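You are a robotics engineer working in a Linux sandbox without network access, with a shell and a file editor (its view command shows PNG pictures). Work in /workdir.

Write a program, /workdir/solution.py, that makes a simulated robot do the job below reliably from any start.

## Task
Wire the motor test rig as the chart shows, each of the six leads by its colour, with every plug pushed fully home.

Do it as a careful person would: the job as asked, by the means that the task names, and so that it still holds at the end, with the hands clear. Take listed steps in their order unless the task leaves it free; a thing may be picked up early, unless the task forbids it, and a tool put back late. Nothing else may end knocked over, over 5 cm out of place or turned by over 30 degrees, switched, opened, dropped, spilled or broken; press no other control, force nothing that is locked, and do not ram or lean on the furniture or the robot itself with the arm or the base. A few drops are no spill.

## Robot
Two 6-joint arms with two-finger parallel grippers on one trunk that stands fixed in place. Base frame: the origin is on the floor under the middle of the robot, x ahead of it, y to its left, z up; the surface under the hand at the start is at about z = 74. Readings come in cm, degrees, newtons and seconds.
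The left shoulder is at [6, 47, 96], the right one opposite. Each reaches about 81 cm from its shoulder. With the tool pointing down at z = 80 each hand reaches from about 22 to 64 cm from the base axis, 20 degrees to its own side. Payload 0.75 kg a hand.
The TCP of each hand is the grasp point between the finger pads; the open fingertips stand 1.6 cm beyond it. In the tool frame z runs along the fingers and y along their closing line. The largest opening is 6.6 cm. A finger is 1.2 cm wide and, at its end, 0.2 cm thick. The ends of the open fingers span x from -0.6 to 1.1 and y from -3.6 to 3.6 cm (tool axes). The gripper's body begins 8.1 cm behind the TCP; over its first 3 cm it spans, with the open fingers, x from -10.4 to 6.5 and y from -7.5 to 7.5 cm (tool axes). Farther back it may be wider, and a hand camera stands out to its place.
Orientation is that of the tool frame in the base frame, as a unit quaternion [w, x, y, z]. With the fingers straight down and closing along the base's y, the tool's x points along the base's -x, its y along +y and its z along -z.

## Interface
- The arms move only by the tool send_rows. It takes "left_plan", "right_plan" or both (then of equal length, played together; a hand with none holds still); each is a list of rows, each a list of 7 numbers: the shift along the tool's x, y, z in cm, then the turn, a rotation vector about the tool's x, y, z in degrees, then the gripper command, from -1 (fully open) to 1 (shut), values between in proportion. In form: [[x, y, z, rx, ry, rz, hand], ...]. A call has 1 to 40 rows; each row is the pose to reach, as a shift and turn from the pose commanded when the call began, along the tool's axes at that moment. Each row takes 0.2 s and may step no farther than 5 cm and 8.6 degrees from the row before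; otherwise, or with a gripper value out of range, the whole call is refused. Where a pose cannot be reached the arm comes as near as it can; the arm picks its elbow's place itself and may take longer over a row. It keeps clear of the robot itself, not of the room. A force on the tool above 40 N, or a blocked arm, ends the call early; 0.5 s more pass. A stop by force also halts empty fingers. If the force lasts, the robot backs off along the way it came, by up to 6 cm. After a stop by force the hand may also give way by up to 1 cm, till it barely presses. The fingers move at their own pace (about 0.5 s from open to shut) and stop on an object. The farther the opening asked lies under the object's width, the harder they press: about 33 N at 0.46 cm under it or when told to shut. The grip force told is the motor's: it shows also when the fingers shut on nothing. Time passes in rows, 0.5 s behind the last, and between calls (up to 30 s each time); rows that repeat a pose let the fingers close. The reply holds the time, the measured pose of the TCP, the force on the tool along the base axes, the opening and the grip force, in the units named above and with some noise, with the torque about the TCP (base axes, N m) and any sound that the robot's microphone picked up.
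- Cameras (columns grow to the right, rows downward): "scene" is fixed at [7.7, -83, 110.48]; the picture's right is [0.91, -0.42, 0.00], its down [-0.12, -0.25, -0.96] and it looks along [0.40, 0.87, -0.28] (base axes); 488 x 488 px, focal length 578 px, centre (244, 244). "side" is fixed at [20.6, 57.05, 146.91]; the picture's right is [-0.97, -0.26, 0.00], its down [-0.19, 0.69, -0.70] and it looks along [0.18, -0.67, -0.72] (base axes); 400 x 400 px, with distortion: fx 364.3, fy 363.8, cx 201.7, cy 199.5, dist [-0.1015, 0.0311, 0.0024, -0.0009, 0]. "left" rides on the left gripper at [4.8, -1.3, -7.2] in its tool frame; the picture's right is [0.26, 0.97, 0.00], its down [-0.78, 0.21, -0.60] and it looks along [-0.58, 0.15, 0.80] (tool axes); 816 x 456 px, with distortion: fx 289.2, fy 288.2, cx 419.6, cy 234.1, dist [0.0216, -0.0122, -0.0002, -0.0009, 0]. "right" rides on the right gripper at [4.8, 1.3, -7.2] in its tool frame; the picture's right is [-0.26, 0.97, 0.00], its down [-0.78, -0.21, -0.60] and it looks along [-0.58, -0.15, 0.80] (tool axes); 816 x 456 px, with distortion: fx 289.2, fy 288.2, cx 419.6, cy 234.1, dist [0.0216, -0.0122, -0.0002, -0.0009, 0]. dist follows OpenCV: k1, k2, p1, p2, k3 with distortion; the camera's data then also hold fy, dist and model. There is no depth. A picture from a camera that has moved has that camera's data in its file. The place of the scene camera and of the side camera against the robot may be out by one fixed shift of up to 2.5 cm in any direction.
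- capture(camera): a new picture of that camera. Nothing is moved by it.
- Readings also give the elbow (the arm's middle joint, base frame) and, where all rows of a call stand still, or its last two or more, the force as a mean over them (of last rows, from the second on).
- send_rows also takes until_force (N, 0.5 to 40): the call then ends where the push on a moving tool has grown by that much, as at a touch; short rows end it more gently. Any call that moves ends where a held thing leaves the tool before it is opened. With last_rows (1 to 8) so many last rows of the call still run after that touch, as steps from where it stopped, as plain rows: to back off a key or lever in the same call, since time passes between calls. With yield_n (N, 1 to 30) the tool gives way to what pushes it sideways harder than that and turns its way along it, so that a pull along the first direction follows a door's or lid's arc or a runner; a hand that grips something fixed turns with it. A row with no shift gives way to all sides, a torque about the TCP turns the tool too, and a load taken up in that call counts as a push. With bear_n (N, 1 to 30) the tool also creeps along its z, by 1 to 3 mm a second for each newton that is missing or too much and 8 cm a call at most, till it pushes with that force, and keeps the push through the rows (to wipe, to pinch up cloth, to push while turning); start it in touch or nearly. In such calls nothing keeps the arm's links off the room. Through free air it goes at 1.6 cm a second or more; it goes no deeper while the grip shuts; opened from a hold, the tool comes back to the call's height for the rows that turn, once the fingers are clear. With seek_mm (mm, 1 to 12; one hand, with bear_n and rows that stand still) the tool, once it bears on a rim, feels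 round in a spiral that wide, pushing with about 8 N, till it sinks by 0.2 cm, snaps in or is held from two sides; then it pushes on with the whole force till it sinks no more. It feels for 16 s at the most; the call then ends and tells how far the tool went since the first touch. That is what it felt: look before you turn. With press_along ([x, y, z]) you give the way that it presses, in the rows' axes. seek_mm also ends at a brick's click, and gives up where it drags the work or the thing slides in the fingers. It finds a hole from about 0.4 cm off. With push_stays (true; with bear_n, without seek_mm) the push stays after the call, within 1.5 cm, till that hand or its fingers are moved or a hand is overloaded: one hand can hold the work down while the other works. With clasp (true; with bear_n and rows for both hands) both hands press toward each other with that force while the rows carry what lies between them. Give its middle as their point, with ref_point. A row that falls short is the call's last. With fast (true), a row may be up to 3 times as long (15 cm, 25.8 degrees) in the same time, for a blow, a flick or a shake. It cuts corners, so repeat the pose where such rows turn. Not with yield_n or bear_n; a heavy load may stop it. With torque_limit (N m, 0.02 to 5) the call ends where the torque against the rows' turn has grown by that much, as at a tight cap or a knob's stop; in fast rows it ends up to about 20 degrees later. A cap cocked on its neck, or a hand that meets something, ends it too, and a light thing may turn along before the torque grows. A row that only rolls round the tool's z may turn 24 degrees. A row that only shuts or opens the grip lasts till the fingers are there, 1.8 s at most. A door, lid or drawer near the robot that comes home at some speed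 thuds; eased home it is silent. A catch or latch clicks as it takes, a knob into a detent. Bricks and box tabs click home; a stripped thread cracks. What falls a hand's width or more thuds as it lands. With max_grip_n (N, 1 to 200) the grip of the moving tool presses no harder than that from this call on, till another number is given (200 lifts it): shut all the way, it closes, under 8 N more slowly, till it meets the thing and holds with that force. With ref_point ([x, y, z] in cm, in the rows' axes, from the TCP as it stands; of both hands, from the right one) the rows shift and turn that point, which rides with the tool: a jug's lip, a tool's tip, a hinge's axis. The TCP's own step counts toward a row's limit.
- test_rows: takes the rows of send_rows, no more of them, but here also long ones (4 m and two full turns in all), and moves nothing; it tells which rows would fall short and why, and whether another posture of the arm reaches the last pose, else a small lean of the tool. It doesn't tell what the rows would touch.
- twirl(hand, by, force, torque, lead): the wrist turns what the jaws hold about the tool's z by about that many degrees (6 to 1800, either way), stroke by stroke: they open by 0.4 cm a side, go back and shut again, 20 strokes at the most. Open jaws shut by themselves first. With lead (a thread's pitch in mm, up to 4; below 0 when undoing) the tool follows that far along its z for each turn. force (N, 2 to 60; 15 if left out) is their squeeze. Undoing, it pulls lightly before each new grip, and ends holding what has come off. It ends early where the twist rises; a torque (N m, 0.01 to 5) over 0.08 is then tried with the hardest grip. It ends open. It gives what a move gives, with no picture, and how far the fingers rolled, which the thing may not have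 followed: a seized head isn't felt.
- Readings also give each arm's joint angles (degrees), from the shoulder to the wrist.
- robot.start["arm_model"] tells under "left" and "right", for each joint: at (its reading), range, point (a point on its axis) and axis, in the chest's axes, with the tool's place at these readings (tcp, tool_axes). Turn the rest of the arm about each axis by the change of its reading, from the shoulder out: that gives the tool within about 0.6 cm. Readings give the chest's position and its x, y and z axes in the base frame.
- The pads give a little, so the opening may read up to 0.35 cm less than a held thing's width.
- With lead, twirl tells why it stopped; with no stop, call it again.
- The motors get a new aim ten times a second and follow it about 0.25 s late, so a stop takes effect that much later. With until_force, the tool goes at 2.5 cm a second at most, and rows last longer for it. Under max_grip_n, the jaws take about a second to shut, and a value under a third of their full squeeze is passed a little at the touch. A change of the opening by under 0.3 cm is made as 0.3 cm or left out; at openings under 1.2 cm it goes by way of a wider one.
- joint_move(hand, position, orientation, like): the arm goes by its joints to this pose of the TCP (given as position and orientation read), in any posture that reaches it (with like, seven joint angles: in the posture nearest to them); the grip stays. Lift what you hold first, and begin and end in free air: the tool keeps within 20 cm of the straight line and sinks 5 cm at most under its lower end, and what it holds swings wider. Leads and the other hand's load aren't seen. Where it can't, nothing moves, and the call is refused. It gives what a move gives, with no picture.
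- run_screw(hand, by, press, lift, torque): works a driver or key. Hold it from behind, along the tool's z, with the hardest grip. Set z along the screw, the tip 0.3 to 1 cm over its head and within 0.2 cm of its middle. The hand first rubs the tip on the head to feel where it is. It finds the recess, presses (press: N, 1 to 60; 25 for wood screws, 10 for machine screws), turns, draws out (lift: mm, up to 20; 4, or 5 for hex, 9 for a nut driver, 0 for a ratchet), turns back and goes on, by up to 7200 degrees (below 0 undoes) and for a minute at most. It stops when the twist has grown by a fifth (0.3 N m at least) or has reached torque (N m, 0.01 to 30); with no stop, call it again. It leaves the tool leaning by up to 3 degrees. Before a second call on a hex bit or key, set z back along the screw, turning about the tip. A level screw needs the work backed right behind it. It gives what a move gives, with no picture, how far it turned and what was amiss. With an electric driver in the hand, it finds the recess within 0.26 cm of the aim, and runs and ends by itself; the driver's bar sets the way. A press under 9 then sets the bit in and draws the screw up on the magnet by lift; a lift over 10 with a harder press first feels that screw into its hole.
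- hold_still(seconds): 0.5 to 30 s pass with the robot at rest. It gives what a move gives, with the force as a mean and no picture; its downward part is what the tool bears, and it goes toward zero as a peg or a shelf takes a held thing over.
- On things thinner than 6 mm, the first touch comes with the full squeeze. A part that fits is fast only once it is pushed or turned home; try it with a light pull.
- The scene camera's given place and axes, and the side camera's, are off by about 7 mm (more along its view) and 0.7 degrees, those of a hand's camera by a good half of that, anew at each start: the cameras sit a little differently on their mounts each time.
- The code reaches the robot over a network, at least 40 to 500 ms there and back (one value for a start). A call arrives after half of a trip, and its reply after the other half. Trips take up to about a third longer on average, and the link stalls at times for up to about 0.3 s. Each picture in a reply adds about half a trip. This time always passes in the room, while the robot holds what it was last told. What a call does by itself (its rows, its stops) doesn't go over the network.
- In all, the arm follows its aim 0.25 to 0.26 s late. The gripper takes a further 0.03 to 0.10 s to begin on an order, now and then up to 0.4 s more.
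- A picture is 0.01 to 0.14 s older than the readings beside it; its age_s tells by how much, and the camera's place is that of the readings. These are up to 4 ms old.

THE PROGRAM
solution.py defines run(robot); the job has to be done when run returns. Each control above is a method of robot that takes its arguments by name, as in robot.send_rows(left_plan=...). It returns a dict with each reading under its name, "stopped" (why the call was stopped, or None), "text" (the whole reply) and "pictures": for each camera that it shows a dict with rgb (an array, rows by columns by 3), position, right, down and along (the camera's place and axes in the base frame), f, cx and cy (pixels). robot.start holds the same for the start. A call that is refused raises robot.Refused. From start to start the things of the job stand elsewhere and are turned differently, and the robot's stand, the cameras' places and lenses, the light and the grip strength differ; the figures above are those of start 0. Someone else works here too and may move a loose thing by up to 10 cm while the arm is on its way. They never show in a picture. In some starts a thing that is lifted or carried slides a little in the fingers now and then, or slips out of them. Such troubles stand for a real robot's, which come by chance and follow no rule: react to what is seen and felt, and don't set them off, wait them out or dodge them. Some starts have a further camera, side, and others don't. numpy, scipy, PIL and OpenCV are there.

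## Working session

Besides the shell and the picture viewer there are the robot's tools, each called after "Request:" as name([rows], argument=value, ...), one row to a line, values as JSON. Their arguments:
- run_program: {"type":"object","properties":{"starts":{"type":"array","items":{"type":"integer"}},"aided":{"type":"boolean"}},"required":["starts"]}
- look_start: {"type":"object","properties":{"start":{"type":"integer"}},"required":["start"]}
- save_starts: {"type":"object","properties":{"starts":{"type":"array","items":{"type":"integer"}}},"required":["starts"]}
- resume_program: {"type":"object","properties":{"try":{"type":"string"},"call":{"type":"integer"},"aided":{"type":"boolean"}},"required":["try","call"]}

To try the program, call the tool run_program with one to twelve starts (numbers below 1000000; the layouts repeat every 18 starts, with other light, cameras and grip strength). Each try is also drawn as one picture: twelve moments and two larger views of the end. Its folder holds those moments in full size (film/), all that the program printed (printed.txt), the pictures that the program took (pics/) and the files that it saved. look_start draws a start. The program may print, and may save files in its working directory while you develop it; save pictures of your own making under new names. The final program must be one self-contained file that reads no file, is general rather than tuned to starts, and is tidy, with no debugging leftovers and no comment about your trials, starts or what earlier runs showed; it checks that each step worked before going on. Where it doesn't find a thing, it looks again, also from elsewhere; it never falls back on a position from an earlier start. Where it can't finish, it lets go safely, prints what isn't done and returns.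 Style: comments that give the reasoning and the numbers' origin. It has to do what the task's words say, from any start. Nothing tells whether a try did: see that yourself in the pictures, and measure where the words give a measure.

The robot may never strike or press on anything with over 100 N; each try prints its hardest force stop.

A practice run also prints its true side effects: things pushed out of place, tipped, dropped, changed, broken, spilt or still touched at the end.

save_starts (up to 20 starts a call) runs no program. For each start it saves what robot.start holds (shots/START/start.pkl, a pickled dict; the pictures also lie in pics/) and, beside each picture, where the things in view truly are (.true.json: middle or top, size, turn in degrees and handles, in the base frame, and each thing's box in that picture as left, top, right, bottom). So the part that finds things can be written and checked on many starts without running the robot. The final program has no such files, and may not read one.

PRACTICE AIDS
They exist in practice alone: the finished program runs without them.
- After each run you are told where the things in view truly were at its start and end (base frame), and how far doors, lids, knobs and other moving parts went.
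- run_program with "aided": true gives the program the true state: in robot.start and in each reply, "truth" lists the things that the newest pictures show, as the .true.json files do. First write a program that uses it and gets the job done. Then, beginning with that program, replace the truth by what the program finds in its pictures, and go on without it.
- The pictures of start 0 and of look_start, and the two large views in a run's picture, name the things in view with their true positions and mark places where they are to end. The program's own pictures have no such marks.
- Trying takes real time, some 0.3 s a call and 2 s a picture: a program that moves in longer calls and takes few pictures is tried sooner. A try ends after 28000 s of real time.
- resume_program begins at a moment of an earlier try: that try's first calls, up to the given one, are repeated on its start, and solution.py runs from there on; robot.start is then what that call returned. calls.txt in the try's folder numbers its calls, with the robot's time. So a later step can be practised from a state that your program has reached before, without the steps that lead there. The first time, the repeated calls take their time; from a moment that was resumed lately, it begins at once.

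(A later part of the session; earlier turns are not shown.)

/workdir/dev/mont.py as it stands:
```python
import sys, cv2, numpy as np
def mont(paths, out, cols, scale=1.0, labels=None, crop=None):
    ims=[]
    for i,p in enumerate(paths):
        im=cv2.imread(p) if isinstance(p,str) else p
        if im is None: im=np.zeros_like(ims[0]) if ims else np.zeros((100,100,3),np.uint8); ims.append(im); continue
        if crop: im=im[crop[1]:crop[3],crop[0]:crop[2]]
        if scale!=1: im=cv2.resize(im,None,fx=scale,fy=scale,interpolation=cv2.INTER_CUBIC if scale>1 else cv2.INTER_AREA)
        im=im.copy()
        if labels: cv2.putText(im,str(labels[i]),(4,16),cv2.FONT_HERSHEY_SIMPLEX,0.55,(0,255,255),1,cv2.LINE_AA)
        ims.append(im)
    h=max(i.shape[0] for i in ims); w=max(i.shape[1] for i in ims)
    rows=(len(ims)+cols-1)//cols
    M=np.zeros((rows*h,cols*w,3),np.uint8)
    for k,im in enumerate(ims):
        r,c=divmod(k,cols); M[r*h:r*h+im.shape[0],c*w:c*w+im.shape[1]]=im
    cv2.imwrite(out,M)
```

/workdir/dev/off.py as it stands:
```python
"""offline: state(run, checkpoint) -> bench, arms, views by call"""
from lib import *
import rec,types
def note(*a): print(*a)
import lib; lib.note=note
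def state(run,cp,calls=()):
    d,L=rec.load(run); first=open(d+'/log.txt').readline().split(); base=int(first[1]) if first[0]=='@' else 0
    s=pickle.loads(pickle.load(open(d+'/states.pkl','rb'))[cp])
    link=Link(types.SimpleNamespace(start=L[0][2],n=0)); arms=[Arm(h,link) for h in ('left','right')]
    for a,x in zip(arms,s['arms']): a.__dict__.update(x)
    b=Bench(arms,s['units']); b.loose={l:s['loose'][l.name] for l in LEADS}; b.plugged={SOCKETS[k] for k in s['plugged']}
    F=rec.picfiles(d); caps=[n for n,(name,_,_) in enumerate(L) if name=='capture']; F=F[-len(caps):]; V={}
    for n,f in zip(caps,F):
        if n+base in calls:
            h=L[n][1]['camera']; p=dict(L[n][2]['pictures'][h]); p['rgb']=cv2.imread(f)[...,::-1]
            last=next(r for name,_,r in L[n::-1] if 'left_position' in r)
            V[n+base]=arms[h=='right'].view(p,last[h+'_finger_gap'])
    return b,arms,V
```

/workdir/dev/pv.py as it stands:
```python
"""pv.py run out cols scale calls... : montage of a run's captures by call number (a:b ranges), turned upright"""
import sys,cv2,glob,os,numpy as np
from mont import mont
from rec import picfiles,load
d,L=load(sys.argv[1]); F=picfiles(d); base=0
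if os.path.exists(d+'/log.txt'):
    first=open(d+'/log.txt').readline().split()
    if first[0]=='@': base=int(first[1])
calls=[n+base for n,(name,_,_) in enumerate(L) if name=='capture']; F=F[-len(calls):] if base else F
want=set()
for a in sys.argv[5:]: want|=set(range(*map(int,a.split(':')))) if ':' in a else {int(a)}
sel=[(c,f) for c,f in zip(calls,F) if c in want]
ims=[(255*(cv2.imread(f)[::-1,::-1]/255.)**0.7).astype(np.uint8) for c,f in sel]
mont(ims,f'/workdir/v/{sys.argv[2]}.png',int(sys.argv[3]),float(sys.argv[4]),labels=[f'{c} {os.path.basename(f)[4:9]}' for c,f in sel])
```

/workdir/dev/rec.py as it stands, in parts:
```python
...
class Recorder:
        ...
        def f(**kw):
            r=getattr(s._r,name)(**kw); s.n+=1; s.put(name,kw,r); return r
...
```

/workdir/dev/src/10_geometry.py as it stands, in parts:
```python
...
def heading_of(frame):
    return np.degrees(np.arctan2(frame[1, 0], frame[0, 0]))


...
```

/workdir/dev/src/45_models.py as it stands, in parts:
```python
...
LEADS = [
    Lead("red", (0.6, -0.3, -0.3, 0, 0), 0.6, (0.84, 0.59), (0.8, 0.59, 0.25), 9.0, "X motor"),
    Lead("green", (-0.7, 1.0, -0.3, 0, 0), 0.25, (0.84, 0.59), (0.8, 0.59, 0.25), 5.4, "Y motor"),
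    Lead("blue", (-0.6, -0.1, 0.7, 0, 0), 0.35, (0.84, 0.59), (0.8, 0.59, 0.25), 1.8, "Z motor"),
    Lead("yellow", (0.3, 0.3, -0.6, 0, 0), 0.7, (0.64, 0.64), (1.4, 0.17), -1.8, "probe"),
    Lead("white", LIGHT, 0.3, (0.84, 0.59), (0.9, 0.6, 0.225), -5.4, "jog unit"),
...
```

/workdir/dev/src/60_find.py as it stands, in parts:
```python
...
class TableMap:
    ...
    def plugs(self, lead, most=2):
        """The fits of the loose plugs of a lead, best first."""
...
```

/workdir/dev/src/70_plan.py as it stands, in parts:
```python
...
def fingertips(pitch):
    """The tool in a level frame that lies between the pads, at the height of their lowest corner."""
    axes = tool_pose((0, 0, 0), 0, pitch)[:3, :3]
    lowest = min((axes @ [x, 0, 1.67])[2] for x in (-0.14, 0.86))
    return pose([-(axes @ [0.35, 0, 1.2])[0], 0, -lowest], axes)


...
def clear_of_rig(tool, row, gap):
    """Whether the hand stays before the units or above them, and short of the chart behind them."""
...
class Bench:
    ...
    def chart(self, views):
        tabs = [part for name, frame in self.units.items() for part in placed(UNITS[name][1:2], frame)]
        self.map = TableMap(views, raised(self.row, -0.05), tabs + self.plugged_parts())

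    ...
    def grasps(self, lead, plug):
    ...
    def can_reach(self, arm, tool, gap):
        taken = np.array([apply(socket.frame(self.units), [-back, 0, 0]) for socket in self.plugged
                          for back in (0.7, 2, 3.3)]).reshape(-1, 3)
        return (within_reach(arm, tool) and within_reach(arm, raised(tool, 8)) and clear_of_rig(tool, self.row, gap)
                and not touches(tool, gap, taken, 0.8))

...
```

Request:
run_program(starts=[39,33,49,45,20,42,36,28])

```text
start 39: the program ran to its end; ended at 803 s after 481 calls; force stops 0; side effects: none; picture: runs/016_start39/film.png
truly, at the start (base frame, cm): red lead middle [39.4, 6.7, 74.3]; red plug middle [51.2, 9.1, 74.6], turned -92.0 degrees; red plug middle [51.0, 3.5, 74.6], turned -92.0 degrees; green lead middle [36.0, 18.7, 74.3]; green plug middle [46.1, 25.1, 74.6], turned -71.0 degrees; green plug middle [47.9, 19.8, 74.6], turned -71.0 degrees; blue lead middle [35.1, -3.4, 74.4]; blue plug middle [46.5, -0.8, 74.6], turned -90.0 degrees; blue plug middle [46.9, -4.9, 74.6], turned -85.0 degrees; yellow lead middle [38.5, -8.8, 74.3]; yellow plug middle [50.5, -11.5, 74.6], turned -115.0 degrees; yellow plug middle [48.0, -16.5, 74.6], turned -116.0 degrees; white lead middle [28.7, -27.5, 74.3]; white plug middle [40.0, -23.4, 74.6], turned -84.0 degrees; white plug middle [40.6, -29.0, 74.6], turned -84.0 degrees; black lead middle [26.2, -41.7, 74.2]
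truly, at the end (base frame, cm): red lead middle [44.3, 7.4, 75.7]; red plug middle [55.1, 15.5, 78.0], turned -90.0 degrees; red plug middle [55.1, -1.0, 78.0], turned -90.0 degrees; green lead middle [46.2, 9.5, 76.4]; green plug middle [55.1, 23.5, 78.0], turned -89.0 degrees; green plug middle [55.1, -4.6, 78.0], turned -91.0 degrees; blue lead middle [44.4, -1.3, 75.8]; blue plug middle [55.0, 7.4, 77.9], turned -88.0 degrees; blue plug middle [55.0, -8.1, 78.0], turned -94.0 degrees; yellow lead middle [44.1, -19.2, 75.9]; yellow plug middle [55.4, -11.8, 78.0], turned -90.0 degrees; yellow plug middle [55.4, -27.0, 78.0], turned -90.0 degrees; white lead middle [44.6, -25.6, 76.0]; white plug middle [55.1, -15.4, 78.0], turned -90.0 degrees; white plug middle [55.1, -35.5, 78.0], turned -90.0 degrees; black lead middle [45.8, -32.3, 76.3]

start 33: the program ran to its end; ended at 714 s after 467 calls; force stops 1, the hardest at 40 N; side effects: none; picture: runs/016_start33/film.png
truly, at the start (base frame, cm): red lead middle [36.8, 7.9, 74.3]; red plug middle [48.7, 9.2, 74.6], turned -97.0 degrees; red plug middle [48.0, 3.7, 74.6], turned -97.0 degrees; green lead middle [29.9, 23.8, 74.3]; green plug middle [41.8, 22.6, 74.6], turned -109.0 degrees; green plug middle [40.0, 17.3, 74.6], turned -109.0 degrees; blue lead middle [31.7, -1.8, 74.4]; blue plug middle [43.4, -4.2, 74.6], turned -115.0 degrees; blue plug middle [41.1, -9.2, 74.6], turned -115.0 degrees; yellow lead middle [38.5, -7.2, 74.3]; yellow plug middle [50.8, -7.9, 74.6], turned -107.0 degrees; yellow plug middle [49.2, -13.3, 74.6], turned -107.0 degrees; white lead middle [39.2, -29.8, 74.3]; white plug middle [49.0, -22.9, 74.6], turned -68.0 degrees; white plug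 middle [51.1, -28.0, 74.6], turned -68.0 degrees; black lead middle [34.6, -43.6, 74.3]
truly, at the end (base frame, cm): red lead middle [44.2, 7.5, 75.9]; red plug middle [55.1, 15.5, 78.0], turned -89.0 degrees; red plug middle [55.1, -1.0, 78.0], turned -91.0 degrees; green lead middle [46.1, 9.5, 76.8]; green plug middle [55.1, 23.4, 78.1], turned -89.0 degrees; green plug middle [55.1, -4.6, 78.0], turned -90.0 degrees; blue lead middle [44.1, -0.2, 76.0]; blue plug middle [55.1, 7.5, 78.0], turned -90.0 degrees; blue plug middle [55.1, -8.2, 78.0], turned -90.0 degrees; yellow lead middle [49.5, -25.0, 77.4]; yellow plug middle [55.4, -11.8, 78.0], turned -90.0 degrees; yellow plug middle [55.4, -27.0, 78.0], turned -90.0 degrees; white lead middle [44.6, -25.4, 75.8]; white plug middle [55.1, -15.4, 78.0], turned -90.0 degrees; white plug middle [55.1, -35.4, 77.9], turned -91.0 degrees; black lead middle [45.8, -32.3, 76.2]

start 49: the program ran to its end; ended at 759 s after 438 calls; force stops 1, the hardest at 40 N; side effects: none; picture: runs/016_start49/film.png
truly, at the start (base frame, cm): red lead middle [29.0, 1.4, 74.3]; red plug middle [38.1, 9.2, 74.6], turned -63.0 degrees; red plug middle [40.7, 4.2, 74.6], turned -63.0 degrees; green lead middle [39.1, 14.0, 74.3]; green plug middle [47.7, 22.0, 74.6], turned -56.0 degrees; green plug middle [50.8, 17.4, 74.6], turned -56.0 degrees; blue lead middle [36.4, 1.7, 74.7]; blue plug middle [48.1, -0.2, 74.6], turned -113.0 degrees; blue plug middle [45.9, -5.4, 74.6], turned -113.0 degrees; yellow lead middle [37.6, -11.9, 74.3]; yellow plug middle [49.6, -9.5, 74.6], turned -92.0 degrees; yellow plug middle [49.4, -15.1, 74.6], turned -92.0 degrees; white lead middle [36.6,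 -31.4, 74.3]; white plug middle [47.1, -25.6, 74.6], turned -75.0 degrees; white plug middle [48.6, -31.0, 74.6], turned -75.0 degrees; black lead middle [33.1, -45.0, 74.3]
truly, at the end (base frame, cm): red lead middle [44.4, 6.6, 75.7]; red plug middle [55.0, 15.4, 77.9], turned -89.0 degrees; red plug middle [55.1, -1.0, 78.0], turned -90.0 degrees; green lead middle [46.0, 9.5, 76.8]; green plug middle [55.1, 23.5, 78.0], turned -88.0 degrees; green plug middle [55.1, -4.6, 78.1], turned -90.0 degrees; blue lead middle [44.0, -0.4, 75.9]; blue plug middle [55.0, 7.4, 77.9], turned -89.0 degrees; blue plug middle [55.1, -8.2, 77.9], turned -90.0 degrees; yellow lead middle [44.1, -19.4, 75.9]; yellow plug middle [55.4, -11.8, 78.0], turned -90.0 degrees; yellow plug middle [55.4, -27.0, 78.0], turned -90.0 degrees; white lead middle [44.6, -25.5, 76.0]; white plug middle [55.1, -15.4, 78.0], turned -90.0 degrees; white plug middle [55.1, -35.5, 77.9], turned -91.0 degrees; black lead middle [45.8, -32.3, 76.3]

start 45: the program ran to its end; ended at 749 s after 455 calls; force stops 0; side effects: none; picture: runs/016_start45/film.png
truly, at the start (base frame, cm): red lead middle [30.3, -0.3, 74.3]; red plug middle [41.8, 3.0, 74.6], turned -88.0 degrees; red plug middle [42.1, -2.6, 74.6], turned -88.0 degrees; green lead middle [29.2, 9.6, 74.3]; green plug middle [38.5, 17.0, 74.6], turned -65.0 degrees; green plug middle [40.9, 12.0, 74.6], turned -65.0 degrees; blue lead middle [40.0, -13.6, 74.3]; blue plug middle [50.0, -7.0, 74.6], turned -70.0 degrees; blue plug middle [51.9, -12.2, 74.6], turned -70.0 degrees; yellow lead middle [32.9, -23.4, 74.3]; yellow plug middle [44.5, -19.3, 74.6], turned -84.0 degrees; yellow plug middle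 [45.1, -24.9, 74.6], turned -84.0 degrees; white lead middle [37.5, -36.0, 74.3]; white plug middle [47.5, -32.5, 74.6], turned -64.0 degrees; white plug middle [49.9, -37.5, 74.6], turned -64.0 degrees; black lead middle [26.7, -41.0, 74.2]
truly, at the end (base frame, cm): red lead middle [44.2, 2.5, 75.9]; red plug middle [55.1, 10.5, 78.0], turned -90.0 degrees; red plug middle [55.1, -6.0, 78.0], turned -91.0 degrees; green lead middle [46.0, 4.4, 76.7]; green plug middle [55.1, 18.5, 78.0], turned -88.0 degrees; green plug middle [55.1, -9.6, 78.0], turned -90.0 degrees; blue lead middle [44.1, -5.5, 76.0]; blue plug middle [55.1, 2.5, 78.0], turned -90.0 degrees; blue plug middle [55.1, -13.2, 78.0], turned -90.0 degrees; yellow lead middle [44.1, -24.4, 76.0]; yellow plug middle [55.4, -16.8, 78.0], turned -90.0 degrees; yellow plug middle [55.4, -32.0, 78.0], turned -90.0 degrees; white lead middle [45.0, -29.1, 76.1]; white plug middle [55.1, -20.4, 78.0], turned -89.0 degrees; white plug middle [55.1, -40.5, 78.0], turned -90.0 degrees; black lead middle [45.8, -37.1, 76.3]

start 20: the program ran to its end; ended at 804 s after 491 calls; force stops 2, the hardest at 40 N; side effects: none; picture: runs/016_start20/film.png
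truly, at the start (base frame, cm): red lead middle [39.3, 4.1, 74.4]; red plug middle [50.7, 8.2, 74.6], turned -88.0 degrees; red plug middle [50.9, 2.7, 74.6], turned -88.0 degrees; green lead middle [29.0, 12.7, 74.3]; green plug middle [40.9, 13.9, 74.6], turned -98.0 degrees; green plug middle [40.2, 8.4, 74.6], turned -98.0 degrees; blue lead middle [39.4, -1.6, 74.3]; blue plug middle [51.4, -1.8, 74.6], turned -105.0 degrees; blue plug middle [50.0, -7.2, 74.6], turned -105.0 degrees; yellow lead middle [33.4, -21.6, 74.4]; yellow plug middle [43.5, -15.8, 74.6], turned -78.0 degrees; yellow plug middle [46.2, -21.0, 74.6], turned -81.0 degrees; white lead middle [33.2, -27.7, 74.3]; white plug middle [45.2, -30.7, 74.6], turned -113.0 degrees; white plug middle [42.1, -35.2, 74.6], turned -119.0 degrees; black lead middle [37.8, -48.9, 74.3]
truly, at the end (base frame, cm): red lead middle [44.2, 1.9, 76.0]; red plug middle [55.1, 10.5, 78.0], turned -89.0 degrees; red plug middle [55.1, -6.0, 77.9], turned -90.0 degrees; green lead middle [46.0, 4.3, 77.0]; green plug middle [55.0, 18.4, 78.1], turned -88.0 degrees; green plug middle [55.1, -9.6, 78.1], turned -90.0 degrees; blue lead middle [46.0, -6.6, 76.7]; blue plug middle [55.0, 2.4, 78.0], turned -87.0 degrees; blue plug middle [55.1, -13.2, 77.9], turned -89.0 degrees; yellow lead middle [44.1, -24.4, 75.9]; yellow plug middle [55.4, -16.8, 78.0], turned -90.0 degrees; yellow plug middle [55.3, -32.0, 78.0], turned -90.0 degrees; white lead middle [44.6, -30.5, 76.1]; white plug middle [55.1, -20.4, 78.0], turned -90.0 degrees; white plug middle [55.1, -40.5, 78.0], turned -90.0 degrees; black lead middle [45.7, -37.3, 76.2]

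start 42: the program ran to its end; ended at 936 s after 579 calls; force stops 1, the hardest at 49 N; side effects: none; picture: runs/016_start42/film.png
truly, at the start (base frame, cm): red lead middle [33.7, 1.9, 74.3]; red plug middle [45.6, 1.0, 74.6], turned -108.0 degrees; red plug middle [43.9, -4.3, 74.6], turned -108.0 degrees; green lead middle [35.0, 19.1, 74.3]; green plug middle [46.7, 17.0, 74.6], turned -113.0 degrees; green plug middle [44.5, 11.8, 74.6], turned -113.0 degrees; blue lead middle [34.3, -14.8, 74.3]; blue plug middle [45.8, -11.6, 74.6], turned -88.0 degrees; blue plug middle [46.0, -17.2, 74.6], turned -88.0 degrees; yellow lead middle [32.2, -26.4, 74.3]; yellow plug middle [43.8, -22.5, 74.6], turned -85.0 degrees; yellow plug middle [44.3, -28.0, 74.6], turned -85.0 degrees; white lead middle [33.9, -35.3, 75.7]; white plug middle [45.1, -32.8, 74.8], turned -150.0 degrees; white plug middle [45.4, -37.8, 74.8], turned -14.0 degrees; black lead middle [34.1, -40.3, 74.4]
truly, at the end (base frame, cm): red lead middle [39.2, -2.6, 75.9]; red plug middle [50.1, 5.5, 78.0], turned -90.0 degrees; red plug middle [50.1, -11.0, 78.1], turned -91.0 degrees; green lead middle [41.1, -0.6, 76.6]; green plug middle [50.1, 13.5, 78.0], turned -89.0 degrees; green plug middle [50.1, -14.6, 78.0], turned -90.0 degrees; blue lead middle [39.1, -10.3, 75.8]; blue plug middle [50.1, -2.5, 77.9], turned -90.0 degrees; blue plug middle [50.1, -18.2, 78.0], turned -91.0 degrees; yellow lead middle [44.1, -33.4, 77.5]; yellow plug middle [50.4, -21.8, 78.0], turned -90.0 degrees; yellow plug middle [50.3, -37.0, 78.0], turned -90.0 degrees; white lead middle [40.3, -34.4, 76.0]; white plug middle [50.1, -25.5, 78.0], turned 92.0 degrees; white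 plug middle [45.3, -45.7, 75.1], turned 65.0 degrees; black lead middle [40.8, -41.5, 76.0]

start 36: the program ran to its end; ended at 631 s after 386 calls; force stops 0; side effects: none; picture: runs/016_start36/film.png
truly, at the start (base frame, cm): red lead middle [28.5, 16.4, 74.3]; red plug middle [40.5, 16.6, 74.6], turned -103.0 degrees; red plug middle [39.3, 11.1, 74.6], turned -103.0 degrees; green lead middle [31.8, 25.3, 74.3]; green plug middle [43.6, 27.2, 74.6], turned -94.0 degrees; green plug middle [43.2, 21.6, 74.6], turned -94.0 degrees; blue lead middle [34.4, -3.6, 74.5]; blue plug middle [43.2, 4.6, 74.6], turned -64.0 degrees; blue plug middle [45.7, -0.1, 74.6], turned -57.0 degrees; yellow lead middle [33.6, -7.5, 74.5]; yellow plug middle [46.1, -9.4, 74.6], turned -112.0 degrees; yellow plug middle [43.0, -14.6, 74.6], turned -108.0 degrees; white lead middle [32.7, -15.5, 74.3]; white plug middle [43.7, -20.1, 74.6], turned -126.0 degrees; white plug middle [40.4, -24.6, 74.6], turned -126.0 degrees; black lead middle [32.4, -33.3, 74.3]
truly, at the end (base frame, cm): red lead middle [39.2, 12.3, 76.0]; red plug middle [50.1, 20.5, 78.0], turned -90.0 degrees; red plug middle [50.1, 4.0, 78.0], turned -90.0 degrees; green lead middle [41.0, 14.4, 76.8]; green plug middle [50.0, 28.4, 78.1], turned -88.0 degrees; green plug middle [50.1, 0.4, 78.0], turned -90.0 degrees; blue lead middle [41.1, 0.4, 76.1]; blue plug middle [50.1, 12.5, 78.0], turned -88.0 degrees; blue plug middle [50.1, -3.2, 78.0], turned -89.0 degrees; yellow lead middle [42.1, -8.0, 75.9]; yellow plug middle [49.4, -6.6, 74.8], turned -150.0 degrees; yellow plug middle [50.3, -22.0, 78.0], turned -91.0 degrees; white lead middle [39.6, -20.6, 75.9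]; white plug middle [50.1, -10.4, 77.9], turned -89.0 degrees; white plug middle [50.1, -30.5, 78.0], turned -91.0 degrees; black lead middle [40.8, -27.2, 76.3]

start 28: the program ran to its end; ended at 596 s after 396 calls; force stops 0; side effects: none; picture: runs/016_start28/film.png
truly, at the start (base frame, cm): red lead middle [32.8, 29.0, 74.3]; red plug middle [44.1, 25.0, 74.6], turned -123.0 degrees; red plug middle [41.0, 20.3, 74.6], turned -123.0 degrees; green lead middle [32.5, 39.9, 74.3]; green plug middle [43.9, 36.2, 74.6], turned -121.0 degrees; green plug middle [41.0, 31.5, 74.6], turned -121.0 degrees; blue lead middle [29.0, 7.4, 74.3]; blue plug middle [39.4, 13.4, 74.6], turned -73.0 degrees; blue plug middle [41.0, 8.1, 74.6], turned -73.0 degrees; yellow lead middle [30.9, -1.7, 74.3]; yellow plug middle [41.9, 3.8, 74.6], turned -76.0 degrees; yellow plug middle [43.2, -1.6, 74.6], turned -76.0 degrees; white lead middle [26.8, -14.5, 74.3]; white plug middle [37.4, -8.9, 74.6], turned -76.0 degrees; white plug middle [38.8, -14.4, 74.6], turned -76.0 degrees; black lead middle [33.4, -23.2, 74.3]
truly, at the end (base frame, cm): red lead middle [39.2, 22.4, 76.0]; red plug middle [50.1, 30.5, 78.0], turned -90.0 degrees; red plug middle [50.1, 14.0, 78.0], turned -90.0 degrees; green lead middle [41.1, 24.4, 76.6]; green plug middle [50.1, 38.5, 78.0], turned -89.0 degrees; green plug middle [50.1, 10.4, 78.0], turned -90.0 degrees; blue lead middle [39.1, 14.7, 76.0]; blue plug middle [50.1, 22.5, 78.0], turned -90.0 degrees; blue plug middle [50.1, 6.8, 78.0], turned -91.0 degrees; yellow lead middle [39.1, -4.3, 75.9]; yellow plug middle [50.4, 3.2, 78.0], turned -90.0 degrees; yellow plug middle [50.4, -12.0, 78.0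], turned -90.0 degrees; white lead middle [39.6, -10.5, 76.0]; white plug middle [50.1, -0.4, 78.0], turned -90.0 degrees; white plug middle [50.1, -20.5, 78.0], turned -90.0 degrees; black lead middle [40.7, -17.3, 76.4]
```

```bash
cd /workdir/dev; python lg.py 016_start36 150 900 | cut -c1-330; echo; python lg.py 016_start42 270 900 | cut -c1-330; for s in 39 33 49 45 20 28; do python lg.py 016_start$s | tail -1 | cut -c1-330; done
```

```text
@167 green1(43,28 -4°)(43,22 -4°) | Y motor L20 | h0.93... g1.56 i0.73 a0.72 s0.85 A.... 8:0.56 14:0.95* 0:0.95
@192 green1(43,22 -7°) | driver L30 b2.0 r0.02 | h0.79..... g1.56 i0.63 a0.63 s0.75 A.... 8:0.22 14:1.01* 0:0.93
@219 yellow2(45,-6 -64°)(38,-11 -79°) | probe R30 o2.3 r0.08 | h0.85.... g1.19 i0.49 a0.5 s0.83 A..... 8:0.64 14:1.52* 0:1.53
@249 yellow2(50,-6 -64°) NO WAY yellow
@257 white1(44,-20 -35°)(41,-24 -35°) | jog unit R30 | h0.85.. g1.56 i0.55 M a0.54 s0.78 A.. 8:0.41 14:0.86* 0:0.92
@279 white1(45,-20 12°) | driver R25 r0.03 covered | h0.81.. g1.56 i0.51 a0.52 s0.79 A.. 8:0.44 14:0.76* 0:0.86
@302 black1(44,-39 -16°)(45,-33 -16°) | driver R30 o2.3 | h0.7.. g1.19 i0.58 a0.52 s0.77 A... 8:0.5 14:1.03* 0:1.02
@325 black1(44,-38 -51°) | supply R20 o2.3 | h0.8.... g1.19 i0.55 a0.51 s0.97 A..... 8:0.49 14:1.02* 0:1.0
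@352 yellow2(50,-6 -63°) NO WAY yellow
@360 s0.86 blas:0.66/0.01 s0.82 whij:0.89/-0.01 s0.82 yelp:0.96/-0.12 s0.64 blad:0.78/0.02 s0.72 whid:0.92/-0.02 s0.75 yeld:0.07/-0.82 s0.83 blud:0.97/0.01 s0.74 gred:0.95/0.03 s0.64 redd:0.97/-0.02 s0.65 bluZ:0.94/0.0 s0.69 redX:0.94/0.04 s0.69 greY:0.92/-0.02 OPEN [('yellow', 'driver')] t 631.4 call 386 real 885 cpu 35 

@288 yellow1(44,-28 -4°) | probe R20 o2.3 | h0.85..... g1.2 i0.68 a0.67 s0.82 A.. 8:0.66 14:1.46* 0:1.47
@313 white1(45,-33 -172° r-90)(45,-38 -15° r58)
@315 black1(41,-49 -29°)(46,-45 -28°) | driver R30 o2.3 | h0.76..... g1.2 i0.69 a0.7 s0.9 A. 8:0.62 14:1.11* 0:1.14
@339 black1(41,-48 -49°) | supply R20 o2.3 | h0.84. d0.27 g1.2 i0.6 a0.55 s0.98 A..... 8:0.54 14:1.02* 0:1.0
@363 white2(45,-32 15°)(45,-36 -16°) | driver R15 o2.3 r0.03 | h0.68..... g1.6 i0.73 a0.72 s0.83 A.... 8:0.47 14:0.97* 0:0.95
@392 white1(48,-37 -21° r-30) | jog unit R20 b1.0 r0.02 | h0.65... g1.6 M M i0.41 AGAIN0.54(0.02,-0.35,13.78) awkward 26.56110162665715 [  2.19  22.18 122.93  -9.03   6.04  10.5 ] True STOP 408 stopped in row 6 (right hand): the force on the tool passed its limit at 49 N (the readings are from after the stop); the commanded pose
@410 white1(47,-41 -16°) | jog unit R10 b7.6 o1.3 r0.27 covered STAGE [ 43.74 -44.11] -26 | h0.57. d0.23 g0.29
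@423 white1(44,-44 -29°) | jog unit R15 | h0.88^8.. g1.6 i0.66 a0.63 s0.78 A..... 8:0.23 14:0.44 0:0.5 W A.. 8:0.13 14:0.39 0:0.43 W i0.34 AGAIN0.78(-0.29,0.22,-13.25) awkward 18.252044255781392 [  1.68  29.81 102.61   0.26  42.31   0.89] False M FAILED insert
@466 white1(45,-44 -27°) | jog unit R15 | h0.68^19... g1.6 MISS 481 [ 0.1   0.04 -0.18  9.86  0.55 -9.21] i0.5 awkward 27.757501992771424 [   2.14   22.92  125.65 -112.66    0.88  114.02] True MISS 483 [ -0.04  -0.31  -0.19  13.9    0.06 -14.3 ] FAILED insert
@488 white1(46,-44 -25°) | jog unit R20 b2.0 | h0.75^22.. g1.6 MISS 502 [  -0.57   -2.59    0.79  125.59   -0.75 -126.17] i0.51 awkward 28.829163075639077 [   2.59   22.94  128.04 -160.72    5.09  163.24] True MISS 504 [ -0.03  -3.07   0.21  38.48   5.02 -39.02] M M FAILED insert
@508 MISS 509 [ 0.04 -1.54  0.1   0.58  4.3  -0.83] M white1(45,-45 -26°) | jog unit R20 | MISS 512 [-0.23 -2.02  1.06  4.79  3.23 -5.33] h0.74^22 M... g1.6 M MISS 521 [-0.55 -2.23  0.    1.13  5.4  -1.29] MISS 523 [ -0.66  -2.33   0.62  33.06   4.81 -33.52] i0.49 awkward 27.295053918666675 [  2.35  22.56 124.6  -27.99   2.68  3
@529 M M white1(45,-45 -26°) | jog unit R15 | M h0.69^22 M..... g1.6 M MISS 544 [-0.32 -2.06 -0.11  0.74  5.47 -0.89] MISS 546 [ -0.25  -2.44   0.57  69.52   4.26 -69.52] i0.47 awkward 27.889549961141213 [   2.27   22.89  125.94 -142.21    1.77  143.64] True MISS 548 [ -0.27  -2.78   0.35  10.6    4.68 -10.9 ] M M FAILED insert
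@552 MISS 553 [-0.19 -1.41  0.18  0.67  4.27 -1.1 ] MISS 554 [-0.45  0.05 -0.3  -0.81  4.03  0.28] s0.89 blas:0.51/-0.01 M s0.78 whij:0.15/-0.4 M s0.75 yelp:0.84/-0.08 MISS 560 [-0.19 -0.29 -0.34  0.02  4.19 -0.34] s0.69 blad:0.79/-0.0 M s0.74 whid:0.92/-0.04 M s0.67 yeld:0.97/-0.03 M s0.86 blud:0.95/-0.06 M s0.8 gred:0.94/-0.01
@455 s0.9 blas:0.62/-0.04 s0.81 whij:0.86/-0.01 s0.83 yelp:0.96/0.01 s0.7 blad:0.83/-0.02 s0.63 whid:0.89/-0.05 s0.76 yeld:0.98/-0.05 s0.82 blud:0.94/-0.14 s0.9 gred:0.96/-0.04 s0.91 redd:0.97/-0.03 s0.63 bluZ:0.95/-0.05 s0.69 redX:0.92/0.01 s0.67 greY:0.89/0.01 OPEN [] t 803.3 call 481 real 980 cpu 40 
@441 s0.81 blas:0.59/-0.04 s0.8 whij:0.88/-0.06 s0.74 yelp:0.9/-0.01 s0.56 blad:0.5/0.08 s0.64 whid:0.82/0.04 s0.7 yeld:0.98/-0.02 s0.83 blud:0.96/-0.04 s0.85 gred:0.97/-0.02 s0.94 redd:0.98/-0.02 s0.7 bluZ:0.94/0.02 s0.68 redX:0.93/0.02 s0.7 greY:0.89/-0.03 OPEN [] t 713.8 call 467 real 962 cpu 41 
@412 s0.81 blas:0.54/0.01 s0.73 whij:0.85/-0.04 s0.79 yelp:0.94/-0.0 s0.56 blad:0.59/0.01 s0.73 whid:0.88/-0.05 s0.65 yeld:0.97/-0.03 s0.81 blud:0.96/-0.05 s0.84 gred:0.96/-0.03 s0.9 redd:0.97/-0.01 s0.63 bluZ:0.93/-0.07 s0.66 redX:0.9/-0.05 s0.68 greY:0.84/-0.04 OPEN [] t 759.2 call 438 real 935 cpu 44 
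@429 s0.88 blas:0.74/0.02 s0.77 whij:0.87/0.0 s0.79 yelp:0.97/-0.05 s0.58 blad:0.79/-0.02 s0.69 whid:0.89/-0.02 s0.71 yeld:0.96/-0.04 s0.88 blud:0.96/-0.05 s0.88 gred:0.97/-0.03 s0.9 redd:0.96/-0.05 s0.69 bluZ:0.97/0.01 s0.67 redX:0.95/0.03 s0.69 greY:0.91/-0.04 OPEN [] t 748.6 call 455 real 923 cpu 43 
@465 s0.78 blas:0.63/-0.02 s0.73 whij:0.84/-0.01 s0.76 yelp:0.95/-0.11 s0.49 blad:0.74/-0.06 s0.64 whid:0.9/0.01 s0.64 yeld:0.96/-0.03 s0.85 blud:0.96/-0.08 s0.83 gred:0.97/-0.02 s0.88 redd:0.96/-0.05 s0.7 bluZ:0.96/-0.09 s0.71 redX:0.92/-0.01 s0.71 greY:0.91/-0.11 OPEN [] t 804.0 call 491 real 1012 cpu 40 
@370 s0.8 blas:0.67/-0.02 s0.78 whij:0.83/-0.0 s0.79 yelp:0.96/-0.01 s0.73 blad:0.72/-0.05 s0.62 whid:0.88/-0.06 s0.82 yeld:0.95/-0.02 s0.59 blud:0.97/-0.02 s0.72 gred:0.95/-0.01 s0.6 redd:0.98/-0.02 s0.63 bluZ:0.93/0.02 s0.67 redX:0.93/0.02 s0.69 greY:0.92/0.02 OPEN [] t 595.8 call 396 real 791 cpu 34 
```

```bash
cd /workdir/dev; python pv.py 016_start36 a 3 0.62 47:56 76:84 219:226 249:257; python pv.py 016_start42 b 3 0.62 363:500
```

```text
(no output)
```

View /workdir/v/a.png

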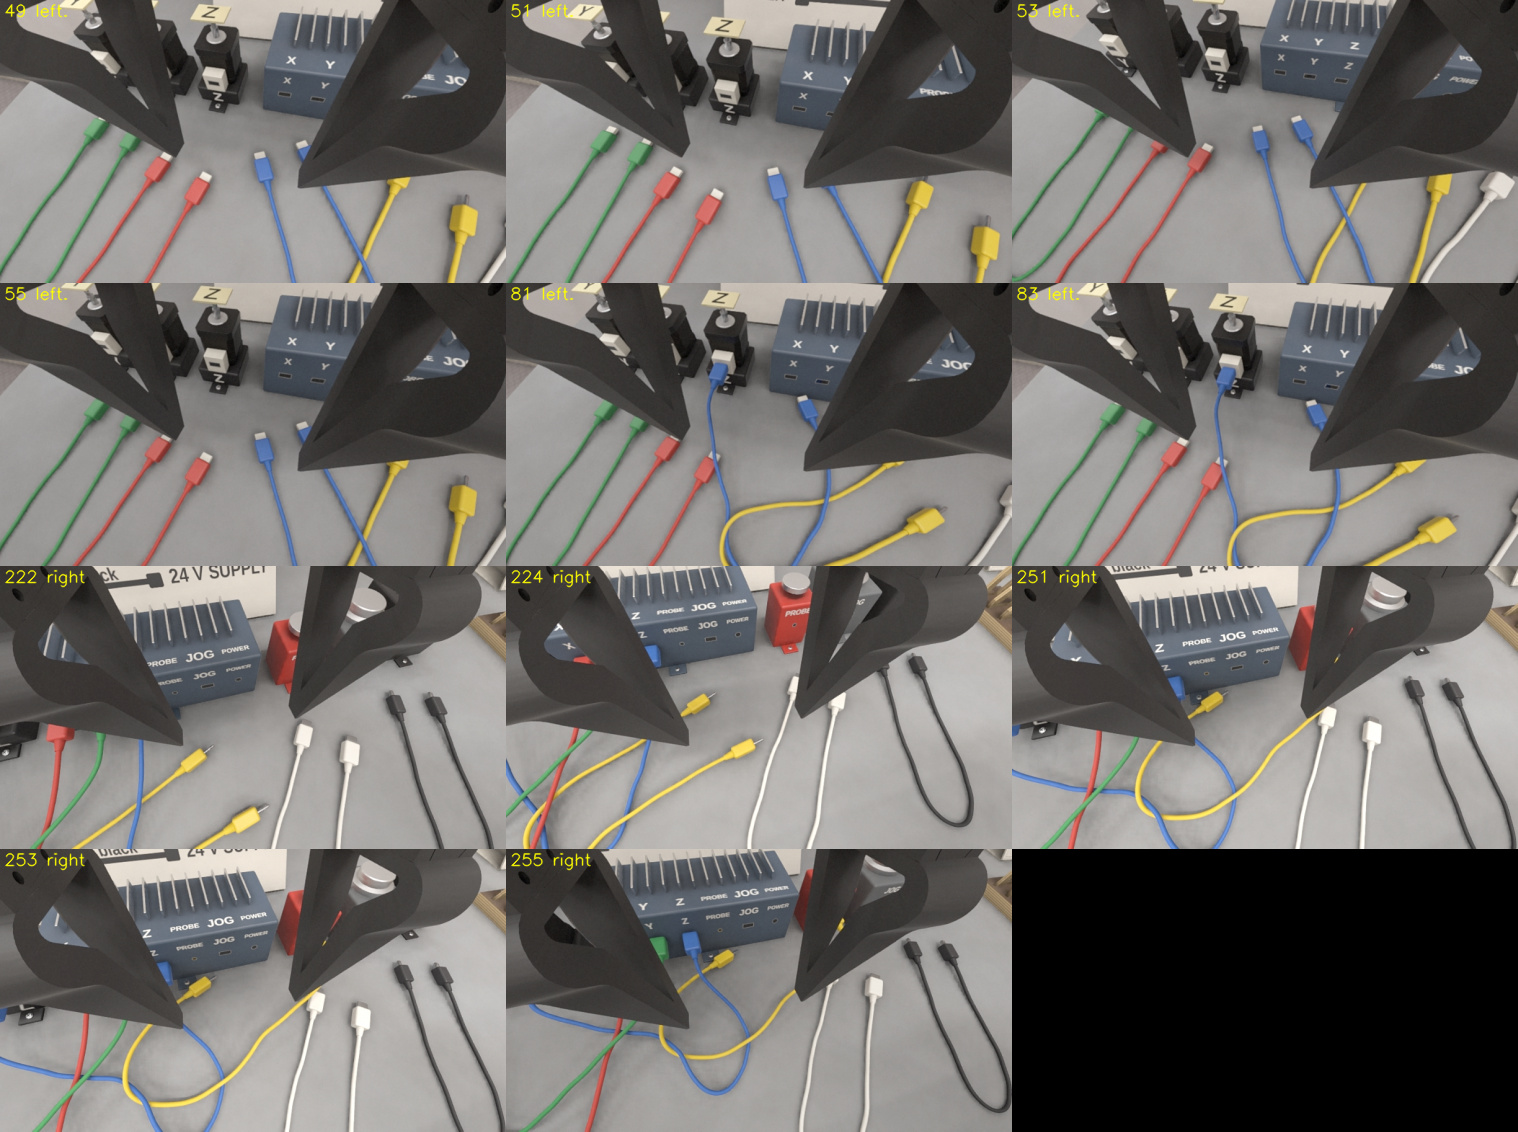

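View /workdir/v/b.png

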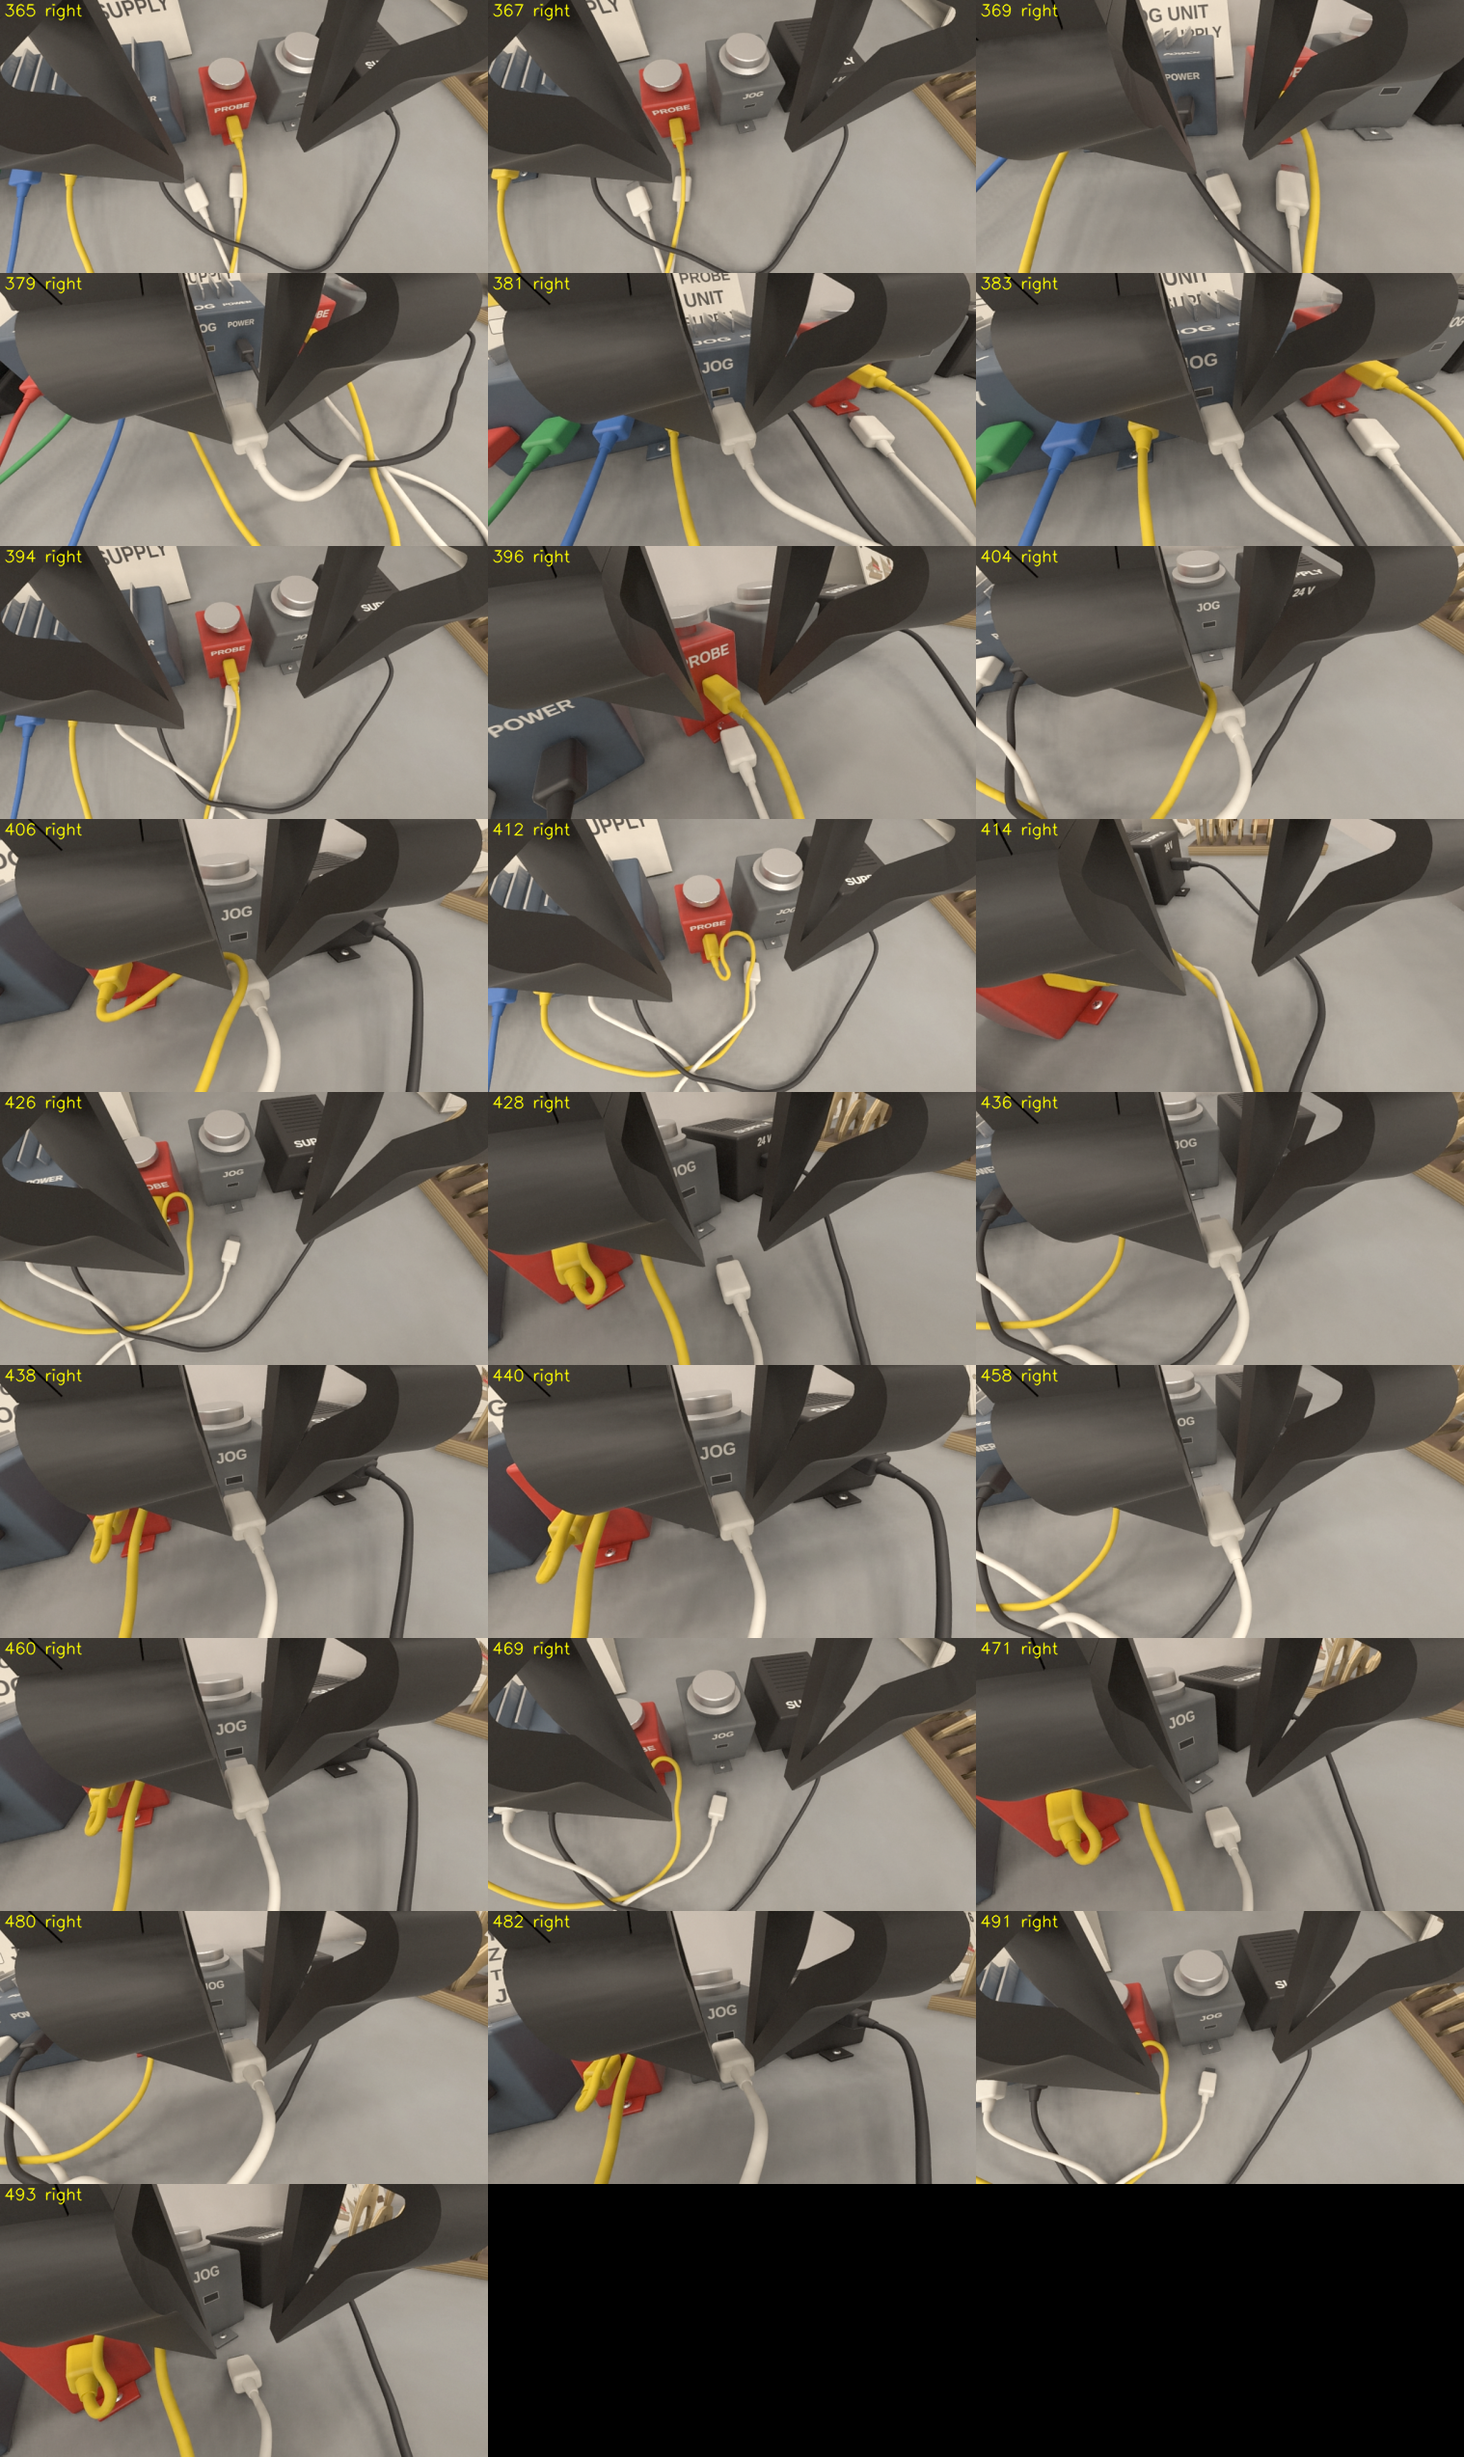

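```bash
cd /workdir/dev; export OMP_NUM_THREADS=1; cat > nw1.py <<'E'
from off import *
b,arms,V=state('016_start36',249,range(249,257)); lead=LEADS[3]; print(list(V))
vs=list(V.values()); b.chart(vs[:2]); b.loose[lead]=[f.frame for f in b.map.plugs(lead,1)]; b.chart(vs[1:])
p=b.loose[lead][0]
for g in b.grasps(lead,p):
    if not g.by_body:
        T=g.site@fingertips(10)
        print(round(g.back,1),g.site[:2,3],round(heading_of(g.site)),round(g.risk,2),[(a.hand[0],pt) for a in arms for pt in (0,10,20,30,40) if b.can_reach(a,g.site@fingertips(pt),g.opening)],clear_of_rig(T,b.row,1.3))
im=np.dstack([b.map.colour[LEADS[2]],b.map.colour[lead]*1,np.maximum(b.map.colour[lead],b.map.colour[LEADS[0]])]); im=(255*im.clip(0,1)).astype(np.uint8); im[b.map.weight<1e-9]=60
cv2.imwrite('/workdir/v/a.png',cv2.resize(im[::-1,::-1],None,fx=3,fy=3,interpolation=cv2.INTER_NEAREST))
E
python nw1.py
```

```text
[251, 253, 255]
3.6 [48.68 -3.82] -64 0.32 [] False
4.1 [48.43 -3.39] -60 0.73 [] False
4.6 [48.21 -2.94] -64 0.82 [] False
5.1 [47.96 -2.5 ] -60 0.69 [] False
5.6 [47.71 -2.07] -60 0.67 [] False
6.1 [47.46 -1.64] -60 0.22 [] False
6.6 [47.21 -1.21] -60 0.0 [] False
7.1 [46.93 -0.79] -56 0.0 [] False
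7.6 [46.65 -0.38] -56 0.0 [] False
8.1 [46.31 -0.01] -48 0.0 [] False
8.6 [45.98  0.37] -48 0.0 [('l', 30)] False
9.1 [45.64  0.74] -48 0.0 [('l', 20), ('l', 30)] False
9.6 [45.28  1.08] -44 0.0 [('l', 20), ('l', 30)] False
10.1 [44.9  1.4] -40 0.0 [('l', 20), ('l', 30)] False
10.6 [44.49  1.7 ] -36 0.0 [('l', 20), ('l', 30)] False
11.1 [44.07  1.96] -32 0.0 [('l', 20), ('l', 30)] False
11.6 [43.64  2.23] -32 0.0 [('l', 20), ('l', 30)] False
12.1 [43.19  2.43] -24 0.0 [('l', 20), ('l', 30), ('l', 40)] False
```

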